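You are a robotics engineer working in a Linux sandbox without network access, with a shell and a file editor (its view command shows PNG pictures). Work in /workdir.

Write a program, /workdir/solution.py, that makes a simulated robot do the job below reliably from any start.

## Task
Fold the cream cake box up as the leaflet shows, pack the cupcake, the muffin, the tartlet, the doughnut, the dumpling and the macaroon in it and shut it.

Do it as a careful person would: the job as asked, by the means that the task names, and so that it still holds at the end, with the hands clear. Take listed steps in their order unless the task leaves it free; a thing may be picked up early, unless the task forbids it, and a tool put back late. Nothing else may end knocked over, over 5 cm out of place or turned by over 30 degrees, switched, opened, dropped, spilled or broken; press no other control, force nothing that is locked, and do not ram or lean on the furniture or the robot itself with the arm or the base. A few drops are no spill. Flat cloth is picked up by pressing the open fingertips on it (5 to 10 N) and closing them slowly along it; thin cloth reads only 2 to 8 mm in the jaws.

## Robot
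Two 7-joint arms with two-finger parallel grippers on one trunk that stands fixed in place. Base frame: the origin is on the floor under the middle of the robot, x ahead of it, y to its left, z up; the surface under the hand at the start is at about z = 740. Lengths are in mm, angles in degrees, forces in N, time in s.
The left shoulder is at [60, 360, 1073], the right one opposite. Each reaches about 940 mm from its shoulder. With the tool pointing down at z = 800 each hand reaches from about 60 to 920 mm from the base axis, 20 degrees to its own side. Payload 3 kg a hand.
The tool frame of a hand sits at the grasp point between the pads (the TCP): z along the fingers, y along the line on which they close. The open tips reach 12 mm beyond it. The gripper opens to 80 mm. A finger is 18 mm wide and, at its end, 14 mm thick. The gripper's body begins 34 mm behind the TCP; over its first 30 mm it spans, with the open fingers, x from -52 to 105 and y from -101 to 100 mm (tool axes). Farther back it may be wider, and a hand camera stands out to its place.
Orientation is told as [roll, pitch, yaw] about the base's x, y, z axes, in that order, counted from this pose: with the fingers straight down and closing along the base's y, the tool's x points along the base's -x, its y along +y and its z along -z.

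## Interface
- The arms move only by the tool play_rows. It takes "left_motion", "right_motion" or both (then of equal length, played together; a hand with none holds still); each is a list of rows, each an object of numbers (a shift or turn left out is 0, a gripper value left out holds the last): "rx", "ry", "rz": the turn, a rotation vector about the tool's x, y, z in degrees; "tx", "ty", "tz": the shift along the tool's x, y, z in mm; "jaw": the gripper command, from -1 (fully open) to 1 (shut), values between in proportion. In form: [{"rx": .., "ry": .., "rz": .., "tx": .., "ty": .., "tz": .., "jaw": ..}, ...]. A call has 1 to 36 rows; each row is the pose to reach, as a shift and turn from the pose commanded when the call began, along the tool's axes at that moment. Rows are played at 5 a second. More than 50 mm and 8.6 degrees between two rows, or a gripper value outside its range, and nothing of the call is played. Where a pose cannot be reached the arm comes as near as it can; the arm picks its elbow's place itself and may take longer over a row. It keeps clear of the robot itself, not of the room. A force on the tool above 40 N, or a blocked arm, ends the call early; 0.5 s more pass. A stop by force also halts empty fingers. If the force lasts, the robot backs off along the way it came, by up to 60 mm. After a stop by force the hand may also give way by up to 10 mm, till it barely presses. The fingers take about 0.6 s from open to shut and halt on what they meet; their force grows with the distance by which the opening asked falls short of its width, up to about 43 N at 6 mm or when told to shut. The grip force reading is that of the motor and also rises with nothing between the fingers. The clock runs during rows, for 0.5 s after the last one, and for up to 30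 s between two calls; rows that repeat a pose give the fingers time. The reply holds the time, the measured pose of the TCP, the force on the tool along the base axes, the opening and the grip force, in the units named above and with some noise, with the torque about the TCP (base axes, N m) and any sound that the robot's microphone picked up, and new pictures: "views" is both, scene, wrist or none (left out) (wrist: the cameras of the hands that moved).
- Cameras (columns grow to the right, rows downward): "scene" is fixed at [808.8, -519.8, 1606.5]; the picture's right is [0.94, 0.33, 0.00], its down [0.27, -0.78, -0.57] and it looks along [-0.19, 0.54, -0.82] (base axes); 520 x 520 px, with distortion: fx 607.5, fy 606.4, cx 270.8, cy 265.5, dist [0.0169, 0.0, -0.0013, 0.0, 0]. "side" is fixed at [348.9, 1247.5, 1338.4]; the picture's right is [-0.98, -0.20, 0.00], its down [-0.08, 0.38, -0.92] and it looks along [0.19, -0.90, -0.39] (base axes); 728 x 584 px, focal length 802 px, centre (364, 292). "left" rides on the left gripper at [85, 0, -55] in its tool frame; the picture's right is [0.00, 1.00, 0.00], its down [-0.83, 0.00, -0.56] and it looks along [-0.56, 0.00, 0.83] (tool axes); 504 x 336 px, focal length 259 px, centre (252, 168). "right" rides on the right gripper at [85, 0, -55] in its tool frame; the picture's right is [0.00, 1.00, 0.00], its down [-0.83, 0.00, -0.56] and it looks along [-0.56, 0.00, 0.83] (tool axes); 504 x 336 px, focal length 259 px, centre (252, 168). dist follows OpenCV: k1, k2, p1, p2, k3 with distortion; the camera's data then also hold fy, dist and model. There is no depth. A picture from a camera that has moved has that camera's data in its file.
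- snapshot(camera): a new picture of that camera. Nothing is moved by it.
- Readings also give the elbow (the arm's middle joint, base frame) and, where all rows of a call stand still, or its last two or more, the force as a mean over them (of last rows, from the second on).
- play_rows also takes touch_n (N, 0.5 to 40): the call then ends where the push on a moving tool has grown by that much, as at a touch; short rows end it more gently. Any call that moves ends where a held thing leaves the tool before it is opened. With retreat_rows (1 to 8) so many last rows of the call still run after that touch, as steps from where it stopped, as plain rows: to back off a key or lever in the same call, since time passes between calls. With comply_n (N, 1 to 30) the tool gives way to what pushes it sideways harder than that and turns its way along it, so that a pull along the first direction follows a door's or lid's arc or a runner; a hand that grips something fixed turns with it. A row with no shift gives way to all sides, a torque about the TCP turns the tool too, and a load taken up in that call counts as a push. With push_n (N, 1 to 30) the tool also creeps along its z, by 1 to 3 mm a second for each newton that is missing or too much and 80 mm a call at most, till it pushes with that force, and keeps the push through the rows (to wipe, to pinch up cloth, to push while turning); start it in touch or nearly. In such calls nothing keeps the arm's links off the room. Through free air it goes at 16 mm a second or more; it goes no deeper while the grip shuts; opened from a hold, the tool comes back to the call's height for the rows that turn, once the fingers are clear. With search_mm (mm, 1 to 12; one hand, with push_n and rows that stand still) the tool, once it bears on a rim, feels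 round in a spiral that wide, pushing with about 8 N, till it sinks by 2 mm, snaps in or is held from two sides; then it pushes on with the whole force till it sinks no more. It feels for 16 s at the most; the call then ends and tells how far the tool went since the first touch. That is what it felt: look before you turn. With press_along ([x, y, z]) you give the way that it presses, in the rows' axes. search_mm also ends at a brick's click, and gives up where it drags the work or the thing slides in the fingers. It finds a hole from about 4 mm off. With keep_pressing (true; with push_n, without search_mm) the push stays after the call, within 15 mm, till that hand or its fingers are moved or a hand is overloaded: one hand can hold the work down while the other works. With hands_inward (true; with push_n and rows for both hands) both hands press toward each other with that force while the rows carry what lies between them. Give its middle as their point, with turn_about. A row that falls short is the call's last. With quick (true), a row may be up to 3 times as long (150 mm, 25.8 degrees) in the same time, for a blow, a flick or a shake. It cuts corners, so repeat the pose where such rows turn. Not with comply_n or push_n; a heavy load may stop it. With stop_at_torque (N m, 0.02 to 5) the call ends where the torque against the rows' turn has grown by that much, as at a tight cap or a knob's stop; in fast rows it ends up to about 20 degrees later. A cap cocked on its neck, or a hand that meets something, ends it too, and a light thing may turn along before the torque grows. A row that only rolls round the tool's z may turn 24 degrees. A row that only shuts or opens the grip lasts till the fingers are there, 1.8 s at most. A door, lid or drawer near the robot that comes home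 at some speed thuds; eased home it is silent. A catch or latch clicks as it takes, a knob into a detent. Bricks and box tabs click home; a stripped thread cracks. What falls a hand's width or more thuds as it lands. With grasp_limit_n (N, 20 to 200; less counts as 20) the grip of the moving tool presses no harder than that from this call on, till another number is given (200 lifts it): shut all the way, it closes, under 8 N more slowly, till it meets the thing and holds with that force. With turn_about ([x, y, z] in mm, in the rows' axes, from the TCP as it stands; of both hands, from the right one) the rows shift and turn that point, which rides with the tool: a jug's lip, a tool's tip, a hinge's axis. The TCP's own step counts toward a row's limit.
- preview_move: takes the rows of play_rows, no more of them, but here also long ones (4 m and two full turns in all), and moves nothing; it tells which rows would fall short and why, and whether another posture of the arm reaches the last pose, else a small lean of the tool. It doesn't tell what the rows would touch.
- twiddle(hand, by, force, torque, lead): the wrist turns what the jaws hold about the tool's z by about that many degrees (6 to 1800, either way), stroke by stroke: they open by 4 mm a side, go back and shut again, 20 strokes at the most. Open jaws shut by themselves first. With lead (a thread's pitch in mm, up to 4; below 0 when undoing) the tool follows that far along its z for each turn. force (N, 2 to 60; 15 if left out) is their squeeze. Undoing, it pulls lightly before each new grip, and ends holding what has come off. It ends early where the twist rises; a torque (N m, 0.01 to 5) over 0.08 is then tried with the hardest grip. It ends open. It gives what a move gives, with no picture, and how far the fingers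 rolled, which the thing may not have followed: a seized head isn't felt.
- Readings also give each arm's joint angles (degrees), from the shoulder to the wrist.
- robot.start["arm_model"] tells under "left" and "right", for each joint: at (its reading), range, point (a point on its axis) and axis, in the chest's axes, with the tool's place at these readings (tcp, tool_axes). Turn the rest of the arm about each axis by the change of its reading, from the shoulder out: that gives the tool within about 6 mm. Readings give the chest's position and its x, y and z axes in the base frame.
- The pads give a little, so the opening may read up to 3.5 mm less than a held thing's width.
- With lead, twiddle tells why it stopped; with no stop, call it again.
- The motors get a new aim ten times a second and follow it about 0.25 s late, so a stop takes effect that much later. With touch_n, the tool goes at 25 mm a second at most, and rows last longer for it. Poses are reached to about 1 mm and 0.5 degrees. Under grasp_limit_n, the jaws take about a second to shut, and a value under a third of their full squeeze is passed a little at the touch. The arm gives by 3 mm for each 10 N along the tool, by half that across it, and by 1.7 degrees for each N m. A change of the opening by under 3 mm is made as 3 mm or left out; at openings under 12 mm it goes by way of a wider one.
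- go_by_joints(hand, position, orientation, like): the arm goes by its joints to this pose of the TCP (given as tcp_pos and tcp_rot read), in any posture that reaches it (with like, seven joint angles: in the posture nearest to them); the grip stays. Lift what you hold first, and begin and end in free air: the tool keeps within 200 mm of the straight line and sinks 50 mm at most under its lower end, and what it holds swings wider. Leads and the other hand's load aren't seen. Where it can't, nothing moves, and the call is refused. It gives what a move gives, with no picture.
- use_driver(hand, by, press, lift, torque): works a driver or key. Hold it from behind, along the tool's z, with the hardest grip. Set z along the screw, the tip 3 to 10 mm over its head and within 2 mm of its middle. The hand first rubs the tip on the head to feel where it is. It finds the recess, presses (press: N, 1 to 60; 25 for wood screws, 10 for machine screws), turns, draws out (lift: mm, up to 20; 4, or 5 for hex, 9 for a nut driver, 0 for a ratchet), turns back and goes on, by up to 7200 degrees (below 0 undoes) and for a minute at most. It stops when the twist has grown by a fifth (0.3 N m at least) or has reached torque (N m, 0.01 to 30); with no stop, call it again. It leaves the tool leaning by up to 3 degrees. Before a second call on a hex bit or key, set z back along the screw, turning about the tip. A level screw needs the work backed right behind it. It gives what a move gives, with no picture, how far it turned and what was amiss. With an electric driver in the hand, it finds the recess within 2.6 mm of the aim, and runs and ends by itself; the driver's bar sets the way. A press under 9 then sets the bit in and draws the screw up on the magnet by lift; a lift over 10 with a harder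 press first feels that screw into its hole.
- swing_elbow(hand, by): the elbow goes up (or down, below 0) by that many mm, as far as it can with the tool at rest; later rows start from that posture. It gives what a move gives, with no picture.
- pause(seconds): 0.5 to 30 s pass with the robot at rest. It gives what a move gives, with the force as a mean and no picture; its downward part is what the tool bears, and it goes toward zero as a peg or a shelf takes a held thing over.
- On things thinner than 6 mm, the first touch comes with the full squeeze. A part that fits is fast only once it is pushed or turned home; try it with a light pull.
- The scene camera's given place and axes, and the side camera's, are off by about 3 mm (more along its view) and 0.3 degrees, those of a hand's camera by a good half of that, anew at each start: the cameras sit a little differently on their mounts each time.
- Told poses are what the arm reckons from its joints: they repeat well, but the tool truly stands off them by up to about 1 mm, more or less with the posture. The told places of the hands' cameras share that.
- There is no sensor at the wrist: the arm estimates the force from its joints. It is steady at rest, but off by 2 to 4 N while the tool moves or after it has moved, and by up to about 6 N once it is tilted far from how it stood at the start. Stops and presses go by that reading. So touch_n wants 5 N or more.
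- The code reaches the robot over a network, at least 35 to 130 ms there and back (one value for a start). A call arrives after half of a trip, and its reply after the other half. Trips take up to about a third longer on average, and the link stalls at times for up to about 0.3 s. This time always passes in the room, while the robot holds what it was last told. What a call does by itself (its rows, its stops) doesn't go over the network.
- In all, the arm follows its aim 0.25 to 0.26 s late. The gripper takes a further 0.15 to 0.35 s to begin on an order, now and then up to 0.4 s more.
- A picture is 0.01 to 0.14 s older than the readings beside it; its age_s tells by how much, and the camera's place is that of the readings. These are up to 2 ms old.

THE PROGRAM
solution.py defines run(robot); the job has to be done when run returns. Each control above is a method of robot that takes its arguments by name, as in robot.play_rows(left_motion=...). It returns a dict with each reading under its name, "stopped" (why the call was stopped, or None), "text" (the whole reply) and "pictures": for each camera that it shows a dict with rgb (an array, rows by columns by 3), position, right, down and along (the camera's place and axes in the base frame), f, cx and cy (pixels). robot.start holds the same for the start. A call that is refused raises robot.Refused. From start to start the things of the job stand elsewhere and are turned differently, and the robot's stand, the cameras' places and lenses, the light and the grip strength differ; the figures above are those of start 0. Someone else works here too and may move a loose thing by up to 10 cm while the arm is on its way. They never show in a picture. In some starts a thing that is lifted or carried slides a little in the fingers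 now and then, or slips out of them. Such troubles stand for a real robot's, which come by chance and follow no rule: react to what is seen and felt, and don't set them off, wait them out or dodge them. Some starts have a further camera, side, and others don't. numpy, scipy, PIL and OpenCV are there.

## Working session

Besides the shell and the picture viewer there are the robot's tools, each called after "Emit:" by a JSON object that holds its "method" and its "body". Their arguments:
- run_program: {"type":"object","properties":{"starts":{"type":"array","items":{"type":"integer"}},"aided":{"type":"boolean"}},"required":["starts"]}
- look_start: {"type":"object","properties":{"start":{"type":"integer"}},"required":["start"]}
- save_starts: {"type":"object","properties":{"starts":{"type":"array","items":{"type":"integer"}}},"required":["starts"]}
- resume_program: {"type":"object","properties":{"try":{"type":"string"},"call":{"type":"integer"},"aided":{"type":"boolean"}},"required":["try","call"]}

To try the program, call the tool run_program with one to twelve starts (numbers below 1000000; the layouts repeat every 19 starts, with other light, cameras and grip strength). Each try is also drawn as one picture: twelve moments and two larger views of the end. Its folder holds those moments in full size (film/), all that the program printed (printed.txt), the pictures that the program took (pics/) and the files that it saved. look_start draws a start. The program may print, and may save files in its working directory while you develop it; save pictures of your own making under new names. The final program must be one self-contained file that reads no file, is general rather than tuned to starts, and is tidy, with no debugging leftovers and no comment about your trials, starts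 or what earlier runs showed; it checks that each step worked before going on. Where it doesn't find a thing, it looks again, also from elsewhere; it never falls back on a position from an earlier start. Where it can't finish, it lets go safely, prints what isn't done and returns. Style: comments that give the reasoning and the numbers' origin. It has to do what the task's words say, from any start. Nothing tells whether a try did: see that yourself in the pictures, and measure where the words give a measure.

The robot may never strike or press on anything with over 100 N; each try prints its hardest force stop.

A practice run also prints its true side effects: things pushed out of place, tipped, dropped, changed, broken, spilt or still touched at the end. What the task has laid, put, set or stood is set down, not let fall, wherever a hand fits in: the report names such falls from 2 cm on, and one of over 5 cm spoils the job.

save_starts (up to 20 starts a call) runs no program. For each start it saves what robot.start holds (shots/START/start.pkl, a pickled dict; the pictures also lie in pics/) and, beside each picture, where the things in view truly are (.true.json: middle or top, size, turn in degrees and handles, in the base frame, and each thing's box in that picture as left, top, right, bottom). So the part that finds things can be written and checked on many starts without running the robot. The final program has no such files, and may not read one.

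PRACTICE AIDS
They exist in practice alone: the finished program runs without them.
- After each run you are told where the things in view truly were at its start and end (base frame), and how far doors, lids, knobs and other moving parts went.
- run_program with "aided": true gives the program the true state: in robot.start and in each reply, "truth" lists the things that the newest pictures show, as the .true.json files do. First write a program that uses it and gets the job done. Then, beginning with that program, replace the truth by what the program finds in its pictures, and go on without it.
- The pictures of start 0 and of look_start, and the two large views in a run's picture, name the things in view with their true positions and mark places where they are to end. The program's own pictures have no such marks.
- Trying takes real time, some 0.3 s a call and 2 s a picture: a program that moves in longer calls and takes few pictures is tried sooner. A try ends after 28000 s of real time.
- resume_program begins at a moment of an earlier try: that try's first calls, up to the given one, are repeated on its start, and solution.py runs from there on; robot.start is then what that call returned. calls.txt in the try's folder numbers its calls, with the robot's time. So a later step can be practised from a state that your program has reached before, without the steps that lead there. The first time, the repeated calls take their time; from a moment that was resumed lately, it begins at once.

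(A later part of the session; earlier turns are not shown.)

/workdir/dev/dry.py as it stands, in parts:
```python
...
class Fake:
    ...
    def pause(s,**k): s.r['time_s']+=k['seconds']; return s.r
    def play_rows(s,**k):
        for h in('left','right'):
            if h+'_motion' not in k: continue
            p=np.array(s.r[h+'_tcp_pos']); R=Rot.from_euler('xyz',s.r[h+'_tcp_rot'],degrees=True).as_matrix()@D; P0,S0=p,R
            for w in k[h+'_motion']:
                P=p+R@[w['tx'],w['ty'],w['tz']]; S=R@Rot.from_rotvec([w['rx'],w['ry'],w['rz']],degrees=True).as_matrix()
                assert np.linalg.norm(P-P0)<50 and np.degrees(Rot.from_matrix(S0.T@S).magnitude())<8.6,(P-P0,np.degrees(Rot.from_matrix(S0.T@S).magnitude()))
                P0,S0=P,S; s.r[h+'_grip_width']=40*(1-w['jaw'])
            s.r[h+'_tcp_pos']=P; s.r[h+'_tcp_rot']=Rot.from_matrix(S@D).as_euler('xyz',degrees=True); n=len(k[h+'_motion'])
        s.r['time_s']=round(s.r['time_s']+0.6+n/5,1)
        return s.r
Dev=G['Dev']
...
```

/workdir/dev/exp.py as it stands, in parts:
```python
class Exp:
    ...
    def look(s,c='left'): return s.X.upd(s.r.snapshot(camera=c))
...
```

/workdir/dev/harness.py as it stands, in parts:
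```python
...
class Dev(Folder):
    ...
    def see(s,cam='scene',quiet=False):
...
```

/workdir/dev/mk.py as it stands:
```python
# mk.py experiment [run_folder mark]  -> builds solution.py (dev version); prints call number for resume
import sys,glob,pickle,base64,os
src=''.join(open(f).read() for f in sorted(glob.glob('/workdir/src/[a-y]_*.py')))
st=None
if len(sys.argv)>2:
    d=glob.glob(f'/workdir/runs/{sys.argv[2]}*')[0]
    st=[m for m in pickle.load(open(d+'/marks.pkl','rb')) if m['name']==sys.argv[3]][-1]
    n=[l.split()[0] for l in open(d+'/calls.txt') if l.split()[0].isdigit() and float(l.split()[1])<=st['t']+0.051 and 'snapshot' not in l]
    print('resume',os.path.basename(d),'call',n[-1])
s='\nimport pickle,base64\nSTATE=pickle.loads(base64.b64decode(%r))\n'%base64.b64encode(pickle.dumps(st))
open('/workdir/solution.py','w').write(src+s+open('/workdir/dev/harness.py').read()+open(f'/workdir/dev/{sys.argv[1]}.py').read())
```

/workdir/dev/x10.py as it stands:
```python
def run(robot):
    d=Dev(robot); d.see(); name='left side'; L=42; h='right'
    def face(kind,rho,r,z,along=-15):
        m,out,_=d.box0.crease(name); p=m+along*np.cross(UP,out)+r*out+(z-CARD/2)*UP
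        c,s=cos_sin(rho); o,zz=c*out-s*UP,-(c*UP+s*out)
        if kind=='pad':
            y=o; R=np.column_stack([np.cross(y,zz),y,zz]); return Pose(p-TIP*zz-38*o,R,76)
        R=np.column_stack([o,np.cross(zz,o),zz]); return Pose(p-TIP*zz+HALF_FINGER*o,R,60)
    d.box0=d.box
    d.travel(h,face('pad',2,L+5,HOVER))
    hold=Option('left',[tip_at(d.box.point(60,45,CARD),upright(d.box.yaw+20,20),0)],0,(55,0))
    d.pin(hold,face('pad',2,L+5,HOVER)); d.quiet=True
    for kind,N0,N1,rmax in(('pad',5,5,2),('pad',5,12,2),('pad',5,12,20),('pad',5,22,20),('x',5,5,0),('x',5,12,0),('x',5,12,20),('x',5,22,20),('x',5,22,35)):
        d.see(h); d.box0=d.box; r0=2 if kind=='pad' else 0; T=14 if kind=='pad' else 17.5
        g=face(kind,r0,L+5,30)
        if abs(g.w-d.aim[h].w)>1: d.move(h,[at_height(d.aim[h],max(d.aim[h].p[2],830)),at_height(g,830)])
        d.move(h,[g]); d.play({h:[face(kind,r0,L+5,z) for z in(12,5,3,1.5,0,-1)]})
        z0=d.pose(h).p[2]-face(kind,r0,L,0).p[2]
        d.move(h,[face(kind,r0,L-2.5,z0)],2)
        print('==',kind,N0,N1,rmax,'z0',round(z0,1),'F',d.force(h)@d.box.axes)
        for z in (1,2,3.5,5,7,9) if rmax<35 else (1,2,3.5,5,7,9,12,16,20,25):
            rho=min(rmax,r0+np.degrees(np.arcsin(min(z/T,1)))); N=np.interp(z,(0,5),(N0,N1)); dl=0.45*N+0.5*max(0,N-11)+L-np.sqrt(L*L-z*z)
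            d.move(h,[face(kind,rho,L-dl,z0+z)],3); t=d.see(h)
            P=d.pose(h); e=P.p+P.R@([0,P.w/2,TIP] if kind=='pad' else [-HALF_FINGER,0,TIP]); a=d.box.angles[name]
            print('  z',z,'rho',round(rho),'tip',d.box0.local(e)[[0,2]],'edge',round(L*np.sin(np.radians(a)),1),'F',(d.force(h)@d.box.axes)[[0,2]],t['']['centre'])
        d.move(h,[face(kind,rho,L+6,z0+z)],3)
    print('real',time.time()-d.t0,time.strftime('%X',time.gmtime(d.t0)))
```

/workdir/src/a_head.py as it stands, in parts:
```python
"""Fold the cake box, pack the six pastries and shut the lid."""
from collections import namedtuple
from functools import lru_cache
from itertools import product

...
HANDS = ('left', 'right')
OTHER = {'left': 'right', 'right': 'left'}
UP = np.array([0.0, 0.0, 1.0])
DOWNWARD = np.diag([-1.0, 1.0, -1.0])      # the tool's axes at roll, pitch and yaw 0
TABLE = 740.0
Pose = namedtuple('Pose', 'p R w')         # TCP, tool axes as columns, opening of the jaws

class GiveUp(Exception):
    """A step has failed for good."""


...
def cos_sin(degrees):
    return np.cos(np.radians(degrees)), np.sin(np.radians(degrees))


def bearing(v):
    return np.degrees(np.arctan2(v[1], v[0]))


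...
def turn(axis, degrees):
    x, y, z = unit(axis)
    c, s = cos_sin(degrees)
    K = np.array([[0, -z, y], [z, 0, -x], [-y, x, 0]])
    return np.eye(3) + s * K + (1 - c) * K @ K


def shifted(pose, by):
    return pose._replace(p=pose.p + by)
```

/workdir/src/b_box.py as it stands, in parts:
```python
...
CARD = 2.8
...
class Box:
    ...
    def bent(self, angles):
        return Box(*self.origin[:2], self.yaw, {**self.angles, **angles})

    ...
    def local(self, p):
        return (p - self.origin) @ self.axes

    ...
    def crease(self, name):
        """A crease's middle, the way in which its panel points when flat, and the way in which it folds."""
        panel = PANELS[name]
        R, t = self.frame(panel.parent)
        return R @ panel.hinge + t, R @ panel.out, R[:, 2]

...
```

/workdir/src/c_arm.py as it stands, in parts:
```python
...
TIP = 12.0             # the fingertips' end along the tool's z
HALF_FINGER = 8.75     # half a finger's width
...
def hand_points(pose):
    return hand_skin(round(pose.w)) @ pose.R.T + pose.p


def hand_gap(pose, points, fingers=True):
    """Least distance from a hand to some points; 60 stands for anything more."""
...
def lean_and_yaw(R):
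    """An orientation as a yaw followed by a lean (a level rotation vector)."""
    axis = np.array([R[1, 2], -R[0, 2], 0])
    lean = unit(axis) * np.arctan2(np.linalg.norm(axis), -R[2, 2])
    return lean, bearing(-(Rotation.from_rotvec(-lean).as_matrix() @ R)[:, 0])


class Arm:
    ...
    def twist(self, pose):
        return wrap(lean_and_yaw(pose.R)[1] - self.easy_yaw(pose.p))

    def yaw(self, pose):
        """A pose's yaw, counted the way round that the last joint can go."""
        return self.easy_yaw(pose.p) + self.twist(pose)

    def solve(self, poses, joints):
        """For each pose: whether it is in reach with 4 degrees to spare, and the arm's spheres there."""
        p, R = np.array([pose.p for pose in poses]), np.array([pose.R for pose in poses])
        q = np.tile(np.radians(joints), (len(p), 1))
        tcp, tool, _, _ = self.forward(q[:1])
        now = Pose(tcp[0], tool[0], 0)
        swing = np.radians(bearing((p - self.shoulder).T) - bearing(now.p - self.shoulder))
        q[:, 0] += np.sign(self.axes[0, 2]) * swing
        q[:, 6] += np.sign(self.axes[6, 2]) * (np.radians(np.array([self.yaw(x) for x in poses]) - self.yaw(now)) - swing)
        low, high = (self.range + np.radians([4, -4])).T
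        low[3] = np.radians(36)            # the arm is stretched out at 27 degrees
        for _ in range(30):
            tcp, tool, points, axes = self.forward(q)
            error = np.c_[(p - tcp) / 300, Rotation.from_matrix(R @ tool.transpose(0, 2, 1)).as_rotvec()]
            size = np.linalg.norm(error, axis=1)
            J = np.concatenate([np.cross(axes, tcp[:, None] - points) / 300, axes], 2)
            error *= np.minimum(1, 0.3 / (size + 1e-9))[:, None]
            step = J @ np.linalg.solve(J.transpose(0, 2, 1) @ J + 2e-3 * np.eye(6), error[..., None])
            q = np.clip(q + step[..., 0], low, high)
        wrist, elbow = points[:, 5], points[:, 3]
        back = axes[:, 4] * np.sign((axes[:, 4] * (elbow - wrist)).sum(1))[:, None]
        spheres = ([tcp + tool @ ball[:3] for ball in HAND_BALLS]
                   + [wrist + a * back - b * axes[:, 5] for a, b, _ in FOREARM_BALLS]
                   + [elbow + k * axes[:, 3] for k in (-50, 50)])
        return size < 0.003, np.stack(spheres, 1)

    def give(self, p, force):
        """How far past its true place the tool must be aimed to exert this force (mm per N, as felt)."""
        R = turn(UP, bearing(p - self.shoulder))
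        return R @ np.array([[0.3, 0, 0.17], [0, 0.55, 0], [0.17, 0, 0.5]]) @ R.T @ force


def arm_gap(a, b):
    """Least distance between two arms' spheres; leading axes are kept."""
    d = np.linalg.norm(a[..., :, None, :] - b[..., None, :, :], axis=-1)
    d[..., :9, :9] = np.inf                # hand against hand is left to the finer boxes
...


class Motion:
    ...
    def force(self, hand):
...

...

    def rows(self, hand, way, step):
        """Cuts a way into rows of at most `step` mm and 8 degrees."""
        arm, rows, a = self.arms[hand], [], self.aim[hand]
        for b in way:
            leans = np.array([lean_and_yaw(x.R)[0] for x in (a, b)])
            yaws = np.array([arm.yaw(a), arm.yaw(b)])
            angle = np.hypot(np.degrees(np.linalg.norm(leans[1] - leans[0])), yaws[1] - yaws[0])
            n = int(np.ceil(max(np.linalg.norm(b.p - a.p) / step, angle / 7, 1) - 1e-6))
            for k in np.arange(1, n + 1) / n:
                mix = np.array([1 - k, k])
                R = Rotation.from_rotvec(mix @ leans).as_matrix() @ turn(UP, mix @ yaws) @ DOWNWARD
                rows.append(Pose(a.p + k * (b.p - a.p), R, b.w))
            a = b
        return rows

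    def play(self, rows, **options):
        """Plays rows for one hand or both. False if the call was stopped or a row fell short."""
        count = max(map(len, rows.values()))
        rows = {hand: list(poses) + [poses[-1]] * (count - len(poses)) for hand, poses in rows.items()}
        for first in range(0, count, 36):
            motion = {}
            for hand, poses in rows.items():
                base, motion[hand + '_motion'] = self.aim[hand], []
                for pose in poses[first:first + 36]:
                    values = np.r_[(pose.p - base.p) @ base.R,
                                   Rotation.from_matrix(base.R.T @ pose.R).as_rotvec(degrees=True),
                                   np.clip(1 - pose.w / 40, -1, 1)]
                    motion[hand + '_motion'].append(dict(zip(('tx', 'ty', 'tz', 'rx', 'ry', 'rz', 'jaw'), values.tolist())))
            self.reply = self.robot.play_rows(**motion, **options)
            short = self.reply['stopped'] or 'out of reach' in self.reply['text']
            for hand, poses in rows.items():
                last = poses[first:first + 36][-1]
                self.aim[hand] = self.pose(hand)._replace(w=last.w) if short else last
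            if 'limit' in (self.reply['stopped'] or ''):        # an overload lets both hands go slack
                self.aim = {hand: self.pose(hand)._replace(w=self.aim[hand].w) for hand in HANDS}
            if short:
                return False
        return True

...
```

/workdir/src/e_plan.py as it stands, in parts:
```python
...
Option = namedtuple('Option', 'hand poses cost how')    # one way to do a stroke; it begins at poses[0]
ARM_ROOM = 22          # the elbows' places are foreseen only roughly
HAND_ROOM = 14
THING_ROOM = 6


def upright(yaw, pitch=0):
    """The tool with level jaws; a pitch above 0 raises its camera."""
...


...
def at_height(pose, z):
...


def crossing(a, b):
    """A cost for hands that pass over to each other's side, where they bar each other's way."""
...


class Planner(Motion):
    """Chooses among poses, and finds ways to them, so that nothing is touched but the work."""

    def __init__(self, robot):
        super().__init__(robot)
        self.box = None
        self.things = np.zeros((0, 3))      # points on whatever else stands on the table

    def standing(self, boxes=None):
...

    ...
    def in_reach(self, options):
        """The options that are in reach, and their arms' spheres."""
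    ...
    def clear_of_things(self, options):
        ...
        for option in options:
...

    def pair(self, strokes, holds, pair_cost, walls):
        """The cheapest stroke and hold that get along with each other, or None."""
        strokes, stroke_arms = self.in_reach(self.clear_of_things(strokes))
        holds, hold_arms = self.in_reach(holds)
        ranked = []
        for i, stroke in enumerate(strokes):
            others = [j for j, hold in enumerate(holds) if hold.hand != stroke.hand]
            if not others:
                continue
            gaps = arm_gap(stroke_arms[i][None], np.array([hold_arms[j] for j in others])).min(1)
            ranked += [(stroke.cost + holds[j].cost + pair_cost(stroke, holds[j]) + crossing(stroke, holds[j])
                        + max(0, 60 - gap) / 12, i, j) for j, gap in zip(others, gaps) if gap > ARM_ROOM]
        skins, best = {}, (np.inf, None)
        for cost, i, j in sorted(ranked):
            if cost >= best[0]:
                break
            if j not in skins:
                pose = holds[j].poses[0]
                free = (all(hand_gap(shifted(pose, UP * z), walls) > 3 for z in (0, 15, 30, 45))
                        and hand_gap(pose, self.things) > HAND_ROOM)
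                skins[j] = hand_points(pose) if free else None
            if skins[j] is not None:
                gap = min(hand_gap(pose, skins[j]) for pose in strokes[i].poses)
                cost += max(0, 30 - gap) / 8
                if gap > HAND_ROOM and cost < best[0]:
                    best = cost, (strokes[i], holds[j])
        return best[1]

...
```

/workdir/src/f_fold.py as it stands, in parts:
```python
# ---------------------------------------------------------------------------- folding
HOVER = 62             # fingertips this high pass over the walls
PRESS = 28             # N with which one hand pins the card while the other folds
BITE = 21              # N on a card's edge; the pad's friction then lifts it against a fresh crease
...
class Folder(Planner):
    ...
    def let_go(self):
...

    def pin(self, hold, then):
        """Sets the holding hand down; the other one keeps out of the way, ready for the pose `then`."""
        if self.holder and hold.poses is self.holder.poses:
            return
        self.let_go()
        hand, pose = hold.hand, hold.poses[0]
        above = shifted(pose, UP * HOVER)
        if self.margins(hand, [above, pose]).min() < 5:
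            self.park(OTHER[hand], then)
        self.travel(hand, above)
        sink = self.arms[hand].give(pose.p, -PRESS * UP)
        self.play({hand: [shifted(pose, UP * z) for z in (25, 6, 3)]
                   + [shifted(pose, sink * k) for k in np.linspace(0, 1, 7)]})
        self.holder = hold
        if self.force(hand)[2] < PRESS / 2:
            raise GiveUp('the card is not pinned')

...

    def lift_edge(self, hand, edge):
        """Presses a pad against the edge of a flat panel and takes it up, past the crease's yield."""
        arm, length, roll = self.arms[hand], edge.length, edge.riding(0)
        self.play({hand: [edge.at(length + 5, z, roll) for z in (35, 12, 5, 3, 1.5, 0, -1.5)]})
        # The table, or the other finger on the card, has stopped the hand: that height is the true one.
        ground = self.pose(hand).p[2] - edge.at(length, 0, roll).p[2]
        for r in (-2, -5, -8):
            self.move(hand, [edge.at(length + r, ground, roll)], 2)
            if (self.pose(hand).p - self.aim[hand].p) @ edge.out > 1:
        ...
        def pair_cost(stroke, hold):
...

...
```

```bash
cd /workdir; head -40 runs/053_start0/printed.txt | cut -c1-100
```

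```text
   SEE scene {} [[572.0, 117.0, 741.0], 1.0, 0] 10
  l 17.2 [56.  43.1 17. ] e [ 4.3 -2.1 13.9] F [-2.7 -0.6 29.2] T [ 3. -4.  0.] w 0.0 | oF [-0.  -0.
  TXT ['stopped in row 14 (right hand): the force on the tool passed its limit at 63 N (the readings
  TXT ['stopped in row 3 (right hand): the force on the tool passed its limit at 40 N (the readings 
== pad 5 5 2 z0 19.2 F [-9.7 -5.4  4. ]
  z 1 rho 2 tip [-141.9   19.5] edge 0.1 F [-8.8  2.8] [577.0, 122.0, 742.0]
  z 2 rho 2 tip [-141.6   20.4] edge 0.1 F [-9.3  2.2] [577.0, 122.0, 742.0]
  z 3.5 rho 2 tip [-141.4   21.2] edge 0.1 F [-9.4  1.1] [577.0, 122.0, 742.0]
  z 5 rho 2 tip [-141.3   21.8] edge 0.1 F [-9.4  0.7] [577.0, 122.0, 742.0]
  z 7 rho 2 tip [-141.8   23.8] edge 0.1 F [-8.7 -1.4] [577.0, 122.0, 742.0]
  z 9 rho 2 tip [-141.2   24.8] edge 0.1 F [-9.3 -2.6] [577.0, 122.0, 742.0]
== pad 5 12 2 z0 12.4 F [-17.4  -8.5  10.6]
  z 1 rho 2 tip [-142.6   16.1] edge 0.1 F [-16.9   9.4] [578.0, 123.0, 741.0]
  z 2 rho 2 tip [-141.8   16.6] edge 0.1 F [-18.8   9.6] [578.0, 123.0, 741.0]
  z 3.5 rho 2 tip [-141.4   17.1] edge 0.1 F [-19.6   8.4] [579.0, 123.0, 741.0]
  z 5 rho 2 tip [-140.8   17.9] edge 0.1 F [-21.4   8. ] [579.0, 123.0, 741.0]
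  z 7 rho 2 tip [-141.    19.6] edge 0.1 F [-20.    5.8] [579.0, 123.0, 742.0]
  z 9 rho 2 tip [-140.8   20.7] edge 0.1 F [-20.4   5.2] [579.0, 123.0, 742.0]
== pad 5 12 20 z0 11.8 F [-20.  -10.4  11.6]
  z 1 rho 6 tip [-141.7   12.5] edge 0.1 F [-13.9   3.3] [580.0, 123.0, 742.0]
  z 2 rho 10 tip [-140.3   10.4] edge 0.1 F [-7.7 -4.5] [580.0, 123.0, 742.0]
  z 3.5 rho 16 tip [-138.1   13.7] edge 0.1 F [-2.8 -2.4] [580.0, 123.0, 742.0]
  z 5 rho 20 tip [-136.1   16.4] edge 0.1 F [-2.6 -2.7] [580.0, 123.0, 742.0]
  z 7 rho 20 tip [-135.9   17.3] edge 0.1 F [-2.9 -3.2] [580.0, 123.0, 742.0]
  z 9 rho 20 tip [-135.5   19.1] edge 0.1 F [-3.6 -4.1] [580.0, 123.0, 742.0]
== pad 5 22 20 z0 1.2 F [-17.   -1.3   4.3]
  z 1 rho 6 tip [-143.4    0.9] edge 0.1 F [-12.8   0.2] [581.0, 123.0, 742.0]
  z 2 rho 10 tip [-139.9    1.5] edge 0.1 F [-7.6 -4. ] [583.0, 123.0, 742.0]
  z 3.5 rho 16 tip [-135.1    2.9] edge 0.1 F [-8.3 -2.2] [587.0, 123.0, 742.0]
  z 5 rho 20 tip [-130.8    3.7] edge -0.0 F [-9.8 -2.2] [588.0, 123.0, 742.0]
  z 7 rho 20 tip [-129.6    4. ] edge -0.0 F [-8.9 -5.6] [588.0, 123.0, 742.0]
  z 9 rho 20 tip [-129.6    4.9] edge -0.0 F [-8.4 -6.3] [588.0, 123.0, 742.0]
== x 5 5 0 z0 -0.6 F [ 0.5 -0.6  1.9]
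  z 1 rho 0 tip [-139.3    1. ] edge -0.0 F [1.2 1.9] [592.0, 124.0, 742.0]
  z 2 rho 0 tip [-139.4    2. ] edge -0.0 F [1.1 1.8] [592.0, 124.0, 742.0]
  z 3.5 rho 0 tip [-139.3    3. ] edge -0.0 F [1.2 1.2] [592.0, 124.0, 742.0]
  z 5 rho 0 tip [-138.6    4.5] edge -0.0 F [1.3 1. ] [592.0, 124.0, 742.0]
  z 7 rho 0 tip [-138.3    6.5] edge -0.0 F [1.9 0.4] [592.0, 124.0, 742.0]
  z 9 rho 0 tip [-138.4    8.4] edge -0.0 F [2. 0.] [592.0, 124.0, 742.0]
== x 5 12 0 z0 -0.5 F [-1.2 -0.9  1.6]
```

```bash
cd /workdir
python3 - <<'E'
p='/workdir/src/a_head.py'; s=open(p).read()
s=s.replace('''class GiveUp(Exception):
    """A step has failed for good."""''','''class Setback(Exception):
    """A step has gone wrong; it can be tried again after a fresh look."""''').replace("from collections import","import heapq\nfrom collections import")
open(p,'w').write(s)
p='/workdir/src/c_arm.py'; s=open(p).read()
a=s.index("    def rows(self")
s=s[:a]+'''    def rows(self, hand, way, step=45, start=None):
        """Cuts a way into rows of at most `step` mm and 7 degrees."""
        arm, rows, a = self.arms[hand], [], start or self.aim[hand]
        for b in way:
            leans = np.array([lean_and_yaw(x.R)[0] for x in (a, b)])
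            yaws = np.array([arm.yaw(a), arm.yaw(b)])
            angle = np.hypot(np.degrees(np.linalg.norm(leans[1] - leans[0])), yaws[1] - yaws[0])
            n = int(np.ceil(max(np.linalg.norm(b.p - a.p) / step, angle / 7, 1) - 1e-6))
            for k in np.arange(1, n + 1) / n:
                mix = np.array([1 - k, k])
                R = Rotation.from_rotvec(mix @ leans).as_matrix() @ turn(UP, mix @ yaws) @ DOWNWARD
                rows.append(Pose(a.p + k * (b.p - a.p), R, b.w))
            a = b
        return rows

    def play(self, ways, step=45, **options):
        """Takes one hand or both along their ways. A stop, or a row that falls short, is a setback."""
        rows = {hand: self.rows(hand, way, step) for hand, way in ways.items()}
        count = max(map(len, rows.values()))
        rows = {hand: poses + [poses[-1]] * (count - len(poses)) for hand, poses in rows.items()}
        for first in range(0, count, 36):
            motion = {}
            for hand, poses in rows.items():
                base, motion[hand + '_motion'] = self.aim[hand], []
                for pose in poses[first:first + 36]:
                    values = np.r_[(pose.p - base.p) @ base.R,
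                                   Rotation.from_matrix(base.R.T @ pose.R).as_rotvec(degrees=True),
                                   np.clip(1 - pose.w / 40, -1, 1)]
                    motion[hand + '_motion'].append(dict(zip(('tx', 'ty', 'tz', 'rx', 'ry', 'rz', 'jaw'), values.tolist())))
                    self.aim[hand] = pose
            self.reply = self.robot.play_rows(**motion, **options)
            trouble = self.reply['stopped'] or ('a pose was out of reach' if 'out of reach' in self.reply['text'] else '')
            if trouble:
                # The robot now holds the poses that it got to; an overload lets both hands go slack.
                for hand in HANDS if 'limit' in trouble else rows:
                    self.aim[hand] = self.pose(hand)._replace(w=self.aim[hand].w)
                raise Setback(trouble)

    def move(self, hand, way, step=45, **options):
        self.play({hand: way}, step, **options)

    def wait(self, seconds):
        self.reply = self.robot.pause(seconds=seconds)
'''
open(p,'w').write(s)
p='/workdir/src/e_plan.py'; s=open(p).read()
a=s.index("    def pair(self")
s=s[:a]+'''    def pairs(self, strokes, holds, pair_cost, walls):
        """Yields the strokes and holds that get along with each other, the cheapest first."""
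        strokes, stroke_arms = self.in_reach(self.clear_of_things(strokes))
        holds, hold_arms = self.in_reach(holds)
        ranked = []
        for i, stroke in enumerate(strokes):
            others = [j for j, hold in enumerate(holds) if hold.hand != stroke.hand]
            if others:
                gaps = arm_gap(stroke_arms[i][None], np.array([hold_arms[j] for j in others])).min(1)
                ranked += [(stroke.cost + holds[j].cost + pair_cost(stroke, holds[j]) + crossing(stroke, holds[j])
                            + max(0, 60 - gap) / 12, False, i, j) for j, gap in zip(others, gaps) if gap > ARM_ROOM]
        heapq.heapify(ranked)
        skins = {}
        while ranked:
            cost, checked, i, j = heapq.heappop(ranked)
            if checked:
                yield strokes[i], holds[j]
                continue
            if j not in skins:
                pose = holds[j].poses[0]
                free = (all(hand_gap(shifted(pose, UP * z), walls) > 3 for z in (0, 15, 30, 45))
                        and hand_gap(pose, self.things) > HAND_ROOM)
                skins[j] = hand_points(pose) if free else None
            if skins[j] is not None:
                gap = min(hand_gap(pose, skins[j]) for pose in strokes[i].poses)
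                if gap > HAND_ROOM:
                    heapq.heappush(ranked, (cost + max(0, 30 - gap) / 8, True, i, j))

    def route(self, hand, start, goal, other):
        """Rows from pose to pose past the other hand: over the walls, and if need be round the arm's own side."""
        arm, home = self.arms[hand], self.home(hand, start).p
        other_arm, skin = self.solve(OTHER[hand], [other])[1], hand_points(other)
        things = np.vstack([self.things, self.standing()])
        for side, rise in sorted(product((0, 0.3, 0.6, 1), (0, 50, 110, 190)), key=lambda k: 400 * k[0] + k[1]):
            z = max(start.p[2], goal.p[2], TABLE + HOVER + TIP) + rise
            a, b = at_height(start, z), at_height(goal, z)
            way = [a] + [arm.carried(x, x.p + side * (home - x.p) * [1, 1, 0]) for x in (a, b)] + [b, goal]
            way = [x for x, before in zip(way, [start] + way)
                   if not (np.allclose(x.p, before.p) and np.allclose(x.R, before.R))]
            rows = self.rows(hand, [x._replace(w=start.w) if x is a else x for x in way] or [goal], start=start)
            poses = [start] + self.rows(hand, rows, 20, start)
            ok, spheres = self.solve(hand, poses)
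            if (ok[np.argmax(ok):].all() and roomy(arm_gap(spheres, other_arm), ARM_ROOM)
                    and roomy([hand_gap(pose, skin) for pose in poses], HAND_ROOM + 8)
                    and roomy([hand_gap(pose, things) for pose in poses], THING_ROOM + 6)):
                return rows
        return None

    def home(self, hand, like):
        """A place to wait, ahead of the arm's own shoulder and higher than the open lid."""
        arm = self.arms[hand]
        level = like._replace(R=upright(arm.yaw(like) - 0.15 * arm.twist(like)))
        return arm.carried(level, np.array([arm.shoulder[0] + 370, 1.15 * arm.shoulder[1], TABLE + 280]))

    def legs(self, goals, keep=()):
        """Moves, one hand at a time, to the goals; a hand that is not to keep still may step aside first."""
        free = [hand for hand in HANDS if hand not in keep]
        for aside, order in product([()] + [(hand,) for hand in free] + list(permutations(free, 2)), permutations(goals)):
            at, legs = {hand: self.pose(hand) if hand in keep else self.aim[hand] for hand in HANDS}, []
            for hand, goal in ([(hand, self.home(hand, goals.get(hand, at[hand]))) for hand in aside]
                               + [(hand, goals[hand]) for hand in order]):
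                rows = self.route(hand, at[hand], goal, at[OTHER[hand]])
                if rows is None:
                    break
                at[hand] = goal
                legs.append({hand: rows})
            else:
                return legs
        return None

    def travel(self, hand, goal, keep=()):
        legs = self.legs({hand: goal}, keep)
        if legs is None:
            raise Setback(f'there is no free way for the {hand} hand')
        for leg in legs:
            self.play(leg)
'''
s=s.replace('''class Planner''','''def roomy(gaps, wanted):
    """Whether a way keeps its distance, or at least comes no nearer than its ends are."""
    return min(gaps) >= min(wanted, gaps[0] - 2, gaps[-1] - 2)


class Planner''').replace("THING_ROOM = 6\n","THING_ROOM = 6\nHOVER = 62             # fingertips this high pass over the walls\n")
open(p,'w').write(s)
p='/workdir/src/c_arm.py'; s=open(p).read()
s=s.replace('''    def solve(self, poses, joints)''','''    def carried(self, pose, p):
        """The pose taken to another place without turning the last joint."""
        return Pose(p, turn(UP, bearing(p - self.shoulder) - bearing(pose.p - self.shoulder)) @ pose.R, pose.w)

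    def solve(self, poses, joints)''',1)
open(p,'w').write(s)
p='/workdir/src/a_head.py'; s=open(p).read().replace("import product","import islice, permutations, product"); open(p,'w').write(s)
p='/workdir/src/f_fold.py'; s=open(p).read().replace('GiveUp','Setback').replace("HOVER = 62             # fingertips this high pass over the walls\n","")
a=s.index("    def pin(self"); b=s.index("    def lift_edge")
s=s[:a]+'''    def press(self, hold):
        hand, pose = hold.hand, hold.poses[0]
        sink = self.arms[hand].give(pose.p, -PRESS * UP)
        self.move(hand, [shifted(pose, UP * z) for z in (6, 3)] + [shifted(pose, sink * k) for k in np.linspace(0, 1, 7)])
        self.holder = hold
        if self.force(hand)[2] < PRESS / 2:
            raise Setback('the card is not pinned')

    def set_up(self, strokes, moving, pair_cost):
        """Pins the card with one hand and brings the other one to the start of the best stroke."""
        boxes = [self.box.bent({name: self.box.angles[name] + k * (angle - self.box.angles[name])
                                for name, angle in moving.items()}) for k in (0, 0.5, 0.75, 1)]
        for stroke, hold in islice(self.pairs(strokes, self.holds(moving), pair_cost, self.standing(boxes)), 12):
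            stays = self.holder is not None and hold.poses is self.holder.poses
            if stays:
                legs = self.legs({stroke.hand: stroke.poses[0]}, keep=[hold.hand])
            else:
                self.let_go()
                legs = self.legs({hold.hand: shifted(hold.poses[0], UP * 12), stroke.hand: stroke.poses[0]})
            if legs:
                for leg in legs:
                    self.play(leg)
                if not stays:
                    self.press(hold)
                return stroke
        raise Setback('the hands find no room at the ' + next(iter(moving)))

'''+s[b:]
open(p,'w').write(s)
p='/workdir/dev/harness.py'; s=open(p).read()
a=s.index("    def play(s")
s=s[:a]+'''    def play(s,rows,step=45,**k):
        try: super().play(rows,step,**k)
        finally:
            for h in rows:
                p=s.pose(h); F=s.force(h); JOINTS.append((h,tuple(p),s.reply[h+'_joint angles'],F,tuple(s.aim[h]),s.reply[h+'_torque']))
                if not s.quiet and np.linalg.norm(F)>4.5: print(' ',h[0],s.reply['time_s'],s.box.local(p.p),'e',(p.p-rows[h][-1].p)@s.box.axes,'F',F@s.box.axes,'w',p.w,'| oF',s.force(OTHER[h])@s.box.axes)
            ex=[l for l in s.reply['text'].split('\\n') if l and not l.startswith(('time_s','left_','right_','chest','stops so','left joints','right joints'))]
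            if ex: print('  TXT',str(ex)[:130])
            pickle.dump(JOINTS,open('joints.pkl','wb'))
    def set_up(s,*a):
        t=time.process_time(); c=super().set_up(*a)
        d=lambda o:(o.hand,round(s.arms[o.hand].yaw(o.poses[0])-s.box.yaw),round(np.degrees(np.arcsin(o.poses[0].R[2,0]))))
        print('  PAIR',d(c),[x for x in c.how if np.isscalar(x)],'hold',d(s.holder),s.holder.how,round(time.process_time()-t,1),'s')
        return c
JOINTS=[]
'''
open(p,'w').write(s)
p='/workdir/dev/x10.py'; s=open(p).read()
a=s.index("    d.travel("); 
s=s[:a].replace("along=-15):","along,flip):").replace("y=o; R","y=flip*o; R")+'''    d.quiet=True
    for kind,N0,N1,rmax in(('pad',5,5,2),('pad',5,12,2),('pad',5,12,20),('pad',5,22,20),('x',5,5,0),('x',5,12,0),('x',5,12,20),('x',5,22,35)):
        r0=2 if kind=='pad' else 0; T=14 if kind=='pad' else 17.5; d.box0=d.box
        s=d.set_up([Option(h,[face0(kind,r0,L+5,HOVER,a,f),face0(kind,r0,L,0,a,f),face0(kind,20,L-20,9,a,f)],0,(a,f)) for h,a,f in product(HANDS,(-40,0,40),(1,-1))],{name:30},lambda a,b:abs(b.how[0]-55)/10+abs(b.how[1]+a.how[0])/10); h=s.hand
        face=lambda *a:face0(*a,*s.how)
        d.see(h); d.box0=d.box
        d.play({h:[face(kind,r0,L+5,z) for z in(30,12,5,3,1.5,0,-1)]})
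        z0=d.pose(h).p[2]-face(kind,r0,L,0).p[2]
        d.move(h,[face(kind,r0,L-2.5,z0)],2)
        print('==',kind,N0,N1,rmax,'z0',round(z0,1),'F',d.force(h)@d.box.axes)
        for z in (1,2,3.5,5,7,9) if rmax<35 else (1,2,3.5,5,7,9,12,16,20,25):
            rho=min(rmax,r0+np.degrees(np.arcsin(min(z/T,1)))); N=np.interp(z,(0,5),(N0,N1)); dl=0.45*N+0.5*max(0,N-11)+L-np.sqrt(L*L-z*z)
            d.move(h,[face(kind,rho,L-dl,z0+z)],3); t=d.see(h)
            P=d.pose(h); e=P.p+P.R@([0,s.how[1]*P.w/2,TIP] if kind=='pad' else [-HALF_FINGER,0,TIP]); a=d.box.angles[name]
            print(round(rho),d.box0.local(e)[[0,2]],round(L*np.sin(np.radians(a)),1),(d.force(h)@d.box.axes)[[0,2]],t['']['centre'][0])
        d.move(h,[face(kind,rho,L+6,z0+z)],3); d.move(h,[face(kind,r0,L+6,HOVER)])
'''
s=s.replace("def face(kind","def face0(kind")
open(p,'w').write(s)
p='/workdir/dev/dry.py'; s=open(p).read().replace('GiveUp','Setback').replace("s.r[h+'_tcp_pos']=P;","s.r[h+'_wrist_force']=[0,0,25*(P[2]<750)]; s.r[h+'_tcp_pos']=P;"); open(p,'w').write(s)
E
python3 dev/mk.py x10; python3 dev/dry.py 0 2>&1 | grep -v "^[0-9]"
```

```text
===== 0
  PAIR ('left', -90, 0) [40, -1] hold ('right', -60, 35) (55, -52) 2.0 s
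== pad 5 5 2 z0 -1.0 F [0. 0. 0.]
  PAIR ('left', -90, 0) [40, -1] hold ('right', -60, 35) (55, -52) 1.8 s
== pad 5 12 2 z0 -1.0 F [0. 0. 0.]
  PAIR ('left', -90, 0) [40, -1] hold ('right', -60, 35) (55, -52) 1.8 s
== pad 5 12 20 z0 -1.0 F [0. 0. 0.]
  PAIR ('left', -90, 0) [40, -1] hold ('right', -60, 35) (55, -52) 1.7 s
== pad 5 22 20 z0 -1.0 F [0. 0. 0.]
  PAIR ('left', 0, 0) [40, 1] hold ('right', -60, 35) (55, -52) 2.2 s
== x 5 5 0 z0 -1.0 F [0. 0. 0.]
  PAIR ('left', 0, 0) [40, 1] hold ('right', -60, 35) (55, -52) 2.3 s
== x 5 12 0 z0 -1.0 F [0. 0. 0.]
  PAIR ('left', 0, 0) [40, 1] hold ('right', -60, 35) (55, -52) 2.3 s
== x 5 12 20 z0 -1.0 F [0. 0. 0.]
  PAIR ('left', 0, 0) [40, 1] hold ('right', -60, 35) (55, -52) 2.3 s
== x 5 22 35 z0 -1.0 F [0. 0. 0.]
```

Emit:
{"method": "run_program", "body": {"starts": [0], "aided": true}}

```text
start 0: the program crashed; ended at 90 s after 97 calls; force stops 1, the hardest at 40 N; side effects: order box is still touched; picture: runs/054_start0/film.png
truly, at the start (base frame, mm): cream cake box middle [572.0, 117.0, 741.0], turned 1.0 degrees; cupcake middle [590.0, -228.0, 754.0], turned -3.0 degrees; cream cake box inside top [572.0, 119.0, 743.0], turned 1.0 degrees; muffin middle [720.0, -254.0, 755.0], turned -153.0 degrees; tartlet middle [611.0, -96.0, 752.0], turned 5.0 degrees; doughnut middle [448.0, -168.0, 754.0], turned 89.0 degrees; dumpling middle [528.0, -154.0, 755.0], turned -11.0 degrees; macaroon middle [733.0, -76.0, 755.0], turned 81.0 degrees; cream cake box left side middle [452.0, 115.0, 741.0], turned to 0.0 degrees (shut 90.0, open 0.0); cream cake box back wall middle [570.0, 215.0, 741.0], turned to -0.0 degrees (shut 90.0, open 0.0); cream cake box left back ear middle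 [450.0, 212.0, 741.0], turned to 0.0 degrees (shut 90.0, open 0.0); cream cake box front wall middle [574.0, 19.0, 741.0], turned to -0.0 degrees (shut 90.0, open 0.0); cream cake box left front ear middle [454.0, 14.0, 741.0], turned to -0.0 degrees (shut 90.0, open 0.0); cream cake box lid middle [569.0, 308.0, 741.0], turned to 0.0 degrees (shut 90.0, open 0.0); cream cake box left lid wing middle [458.0, 309.0, 741.0], turned to 0.0 degrees (shut 90.0, open 0.0); cream cake box wall top middle [575.0, -6.0, 741.0], turned to -0.0 degrees (shut 90.0, open 0.0)
truly, at the end (base frame, mm): cream cake box middle [585.0, 115.0, 742.0], turned -1.0 degrees; cupcake middle [590.0, -228.0, 754.0], turned -3.0 degrees; cream cake box inside top [585.0, 117.0, 743.0], turned -1.0 degrees; muffin middle [720.0, -254.0, 755.0], turned -153.0 degrees; tartlet middle [611.0, -96.0, 752.0], turned 5.0 degrees; doughnut middle [448.0, -168.0, 754.0], turned 89.0 degrees; dumpling middle [528.0, -154.0, 755.0], turned -11.0 degrees; macaroon middle [733.0, -76.0, 755.0], turned 81.0 degrees; cream cake box left side middle [464.0, 117.0, 742.0], turned to 1.0 degrees (shut 90.0, open 0.0); cream cake box front wall middle [583.0, 17.0, 742.0], turned to 0.0 degrees (shut 90.0, open 0.0); cream cake box left front ear middle [463.0, 16.0, 742.0], turned to 0.0 degrees (shut 90.0, open 0.0); cream cake box wall top middle [583.0, -8.0, 742.0], turned to -0.0 degrees (shut 90.0, open 0.0); cream cake box right front ear middle [704.0, 13.0, 742.0], turned to 0.0 degrees (shut 90.0, open 0.0); cream cake box right side middle [705.0, 114.0, 742.0], turned to 0.0 degrees (shut 90.0, open 0.0); cream cake box inner wall middle [583.0, -32.0, 742.0], turned to -0.0 degrees (shut 90.0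, open 0.0); cream cake box left back ear middle [465.0, 214.0, 742.0], turned to 0.0 degrees (shut 90.0, open 0.0)
truly, parts that move: cream cake box left side turns from 90 (shut) to 0 (open) degrees: 0 at the start, 0 to 10.1 on the way, 1 at the end; cream cake box back wall turns from 90 (shut) to 0 (open) degrees: -0 at the start, -0 to -0 on the way, -0 at the end; cream cake box left back ear turns from 90 (shut) to 0 (open) degrees: 0 at the start, 0 to 0 on the way, 0 at the end; cream cake box front wall turns from 90 (shut) to 0 (open) degrees: -0 at the start, -0 to -0 on the way, 0 at the end; cream cake box left front ear turns from 90 (shut) to 0 (open) degrees: -0 at the start, -0 to -0 on the way, 0 at the end; cream cake box lid turns from 90 (shut) to 0 (open) degrees: 0 at the start, 0 to 0 on the way, 0 at the end; cream cake box left lid wing turns from 90 (shut) to 0 (open) degrees: 0 at the start, 0 to 0 on the way, 0 at the end; cream cake box wall top turns from 90 (shut) to 0 (open) degrees: -0 at the start, -0 to -0 on the way, -0 at the end
eft', -90, 0) [40, -1] hold ('right', -60, 35) (55, -52) 1.9 s
== pad 5 12 2 z0 0.9 F [-7.3  3.6  1.6]
2 [-141.     0.8] 0.1 [-7.5 -0.6] 572.0
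2 [-141.     0.8] 0.1 [-9.5 -0.4] 573.0
2 [-139.7    2.8] 1.9 [-9.6 -1.3] 574.0
2 [-139.3    3.9] 3.0 [-11.8  -1.3] 574.0
2 [-139.1    4.8] 3.8 [-11.8  -2.7] 574.0
2 [-139.     6.8] 5.8 [-11.7  -2.4] 574.0
  PAIR ('left', -90, 0) [40, -1] hold ('right', -60, 35) (55, -52) 1.6 s
== pad 5 12 20 z0 0.9 F [-8.2  1.8  3.4]
6 [-141.4    1.6] 0.7 [-9.2  3. ] 574.0
10 [-141.3    2.6] 1.7 [-9.7  5.4] 574.0
16 [-141.1    4.2] 2.9 [-12.6   3.6] 575.0
20 [-139.6    5. ] 3.4 [-14.1   1.7] 576.0
20 [-139.3    6.8] 5.1 [-14.1  -0.5] 576.0
20 [-139.2    8.6] 6.9 [-13.5   0.4] 576.0
  PAIR ('left', -90, 0) [40, -1] hold ('right', -59, 35) (55, -52) 1.4 s
== pad 5 22 20 z0 0.8 F [-6.9  2.4  4.8]
6 [-141.1    1.8] 0.8 [-10.4   1.5] 576.0
10 [-141.     2.6] 1.8 [-15.4   3.3] 576.0
16 [-137.6    4.2] 2.9 [-18.9   6.3] 580.0
20 [-133.1    5.1] 3.5 [-16.9   2.1] 584.0
20 [-132.9    6.3] 4.8 [-16.7   0.8] 584.0
20 [-124.1    9.4] 0.1 [2.1 0.6] 585.0
  PAIR ('left', 0, 0) [40, 1] hold ('right', -58, 35) (55, -52) 1.7 s
== x 5 5 0 z0 0.3 F [-12.1   0.6   5.1]
0 [-141.6    0.4] 0.0 [-9.5  2.3] 585.0
0 [-141.6    0.5] 0.1 [-8.7 -0.1] 585.0
0 [-142.     1.3] 1.2 [-8.4 -1.9] 585.0
0 [-141.8    2.9] 2.6 [-8.9 -1.2] 585.0
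0 [-137.     7.3] 0.8 [0.9 1.1] 585.0
0 [-137.9    8.8] 0.8 [-0.3  1.2] 585.0
  PAIR ('left', 0, 0) [40, 1] hold ('right', -58, 35) (55, -52) 1.8 s
  TXT ['stopped in row 4 (left hand): the force on the tool passed its limit at 40 N (the readings are from after the stop); the command
Traceback (most recent call last):
  File "solution.py", line 776, in run
    d.move(h,[face(kind,r0,L-2.5,z0)],2)
    ~~~~~~^^^^^^^^^^^^^^^^^^^^^^^^^^^^^^
  File "solution.py", line 331, in move
    self.play({hand: way}, step, **options)
    ~~~~~~~~~^^^^^^^^^^^^^^^^^^^^^^^^^^^^^^
  File "solution.py", line 745, in play
    try: super().play(rows,step,**k)
         ~~~~~~~~~~~~^^^^^^^^^^^^^^^
  File "solution.py", line 328, in play
    raise Setback(trouble)
<run_path>.Setback: stopped in row 4 (left hand): the force on the tool passed its limit at 40 N (the readings are from after the stop); the commanded pose is now the measured one
```

```bash
cd /workdir && head -22 runs/054_start0/printed.txt | cut -c1-100
```

```text
   SEE scene {} [[572.0, 117.0, 741.0], 1.0, 0] 10
  PAIR ('left', -90, 0) [40, -1] hold ('right', -60, 35) (55, -52) 2.0 s
== pad 5 5 2 z0 0.8 F [-6.5  0.   4.8]
2 [-141.1    1.4] 0.4 [-4.1  3.5] 572.0
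2 [-141.1    1.4] 0.5 [-4.6  3.1] 572.0
2 [-141.2    3. ] 2.1 [-5.2  3. ] 572.0
2 [-141.1    4. ] 3.1 [-3.5  1.4] 572.0
2 [-140.7    5.7] 4.8 [-4.6  0.9] 572.0
2 [-140.7    8.3] 7.4 [-4.9 -1.6] 572.0
  PAIR ('left', -90, 0) [40, -1] hold ('right', -60, 35) (55, -52) 1.9 s
== pad 5 12 2 z0 0.9 F [-7.3  3.6  1.6]
2 [-141.     0.8] 0.1 [-7.5 -0.6] 572.0
2 [-141.     0.8] 0.1 [-9.5 -0.4] 573.0
2 [-139.7    2.8] 1.9 [-9.6 -1.3] 574.0
2 [-139.3    3.9] 3.0 [-11.8  -1.3] 574.0
2 [-139.1    4.8] 3.8 [-11.8  -2.7] 574.0
2 [-139.     6.8] 5.8 [-11.7  -2.4] 574.0
  PAIR ('left', -90, 0) [40, -1] hold ('right', -60, 35) (55, -52) 1.6 s
== pad 5 12 20 z0 0.9 F [-8.2  1.8  3.4]
6 [-141.4    1.6] 0.7 [-9.2  3. ] 574.0
10 [-141.3    2.6] 1.7 [-9.7  5.4] 574.0
16 [-141.1    4.2] 2.9 [-12.6   3.6] 575.0
```

```bash
cd /workdir
cat > dev/x10.py <<'E'
def run(robot):
    d=Dev(robot); d.see(); d.quiet=True
    def face0(rho,r,z,along,flip):
        m,out,_=d.box0.crease(name); p=m+along*np.cross(UP,out)+r*out+(z-CARD/2)*UP
        c,s=cos_sin(rho); o,zz=c*out-s*UP,-(c*UP+s*out)
        y=flip*o; R=np.column_stack([np.cross(y,zz),y,zz]); return Pose(p-TIP*zz-38*o,R,76)
    for name,L,V in(('back wall',221.5,((6,6,2,2,16),(6,6,2,8,16),(12,12,2,2,16),(12,12,2,8,16),(18,18,2,2,16))),('left side',42,((6,12,2,1.5,30),)),('right side',42,((6,12,2,1.5,30),)),('front wall',89.5,((6,10,2,1.5,45),))):
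      d.box0=d.box; m,out,_=d.box.crease(name); ac=np.cross(UP,out)
      s=d.set_up([Option(h,[face0(2,L+5,HOVER,a,f),face0(2,L,0,a,f),face0(2,L-25,30,a,f)],0,(a,f)) for h,a,f in product(HANDS,(-20,0,20) if L==89.5 else (-40,0,40),(1,-1))],{name:30},
         lambda a,b:abs((b.poses[0].p-d.box.origin)@out+55)/15+abs((b.poses[0].p-a.poses[0].p)@ac)/10); h=s.hand
      face=lambda *a:face0(*a,*s.how)
      for N0,N1,rmax,step,top in V:
        d.see(h); d.box0=d.box
        d.play({h:[face(2,L+4,z) for z in(30,12,5,3,1.5,0,-1)]})
        z0=d.pose(h).p[2]-face(2,L,0).p[2]
        d.move(h,[face(2,L-2.5,z0)],2)
        print('==',name,N0,N1,rmax,step,'z0',round(z0,1),'F',d.force(h)@out,d.force(h)[2])
        Z=np.arange(0,top+.1,step)
        for zs in np.array_split(Z,1 if top<20 else 6):
            way=[]
            for z in zs:
                N=np.interp(z,(0,8),(N0,N1)); dl=0.45*N+0.5*max(0,N-11)+L-np.sqrt(L*L-z*z)
                way.append(face(2,L-dl,z0+z))
            d.move(h,way); t=d.see(h)
            P=d.pose(h); e=P.p+P.R@[0,s.how[1]*P.w/2,TIP]; a=d.box.angles[name]
            print(round(e[2]-TABLE,1),a,round(L*np.sin(np.radians(a)),1),np.array([d.force(h)@out,d.force(h)[2]]),t['']['centre'],[d.box.angles[k] for k in('wall top','inner wall')] if L==89.5 else '')
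        d.move(h,[face(2,L+6,z0+z)],3); d.see(h); print('rest',d.box.angles[name]); d.move(h,[face(2,L+6,HOVER)])
E
python3 dev/mk.py x10; python3 dev/dry.py 0 2>&1 | grep  "PAIR\|GIVE\|Err"
```

```text
  PAIR ('left', 0, 0) [0, 1] hold ('right', 0, 0) (0, -52) 1.1 s
  PAIR ('left', -90, 0) [40, -1] hold ('right', -60, 35) (80, -52) 1.4 s
  PAIR ('right', 90, 0) [0, -1] hold ('left', 0, -17) (-80, 18) 1.4 s
  PAIR ('right', 0, 0) [0, -1] hold ('left', 30, 35) (0, 52) 1.9 s
```

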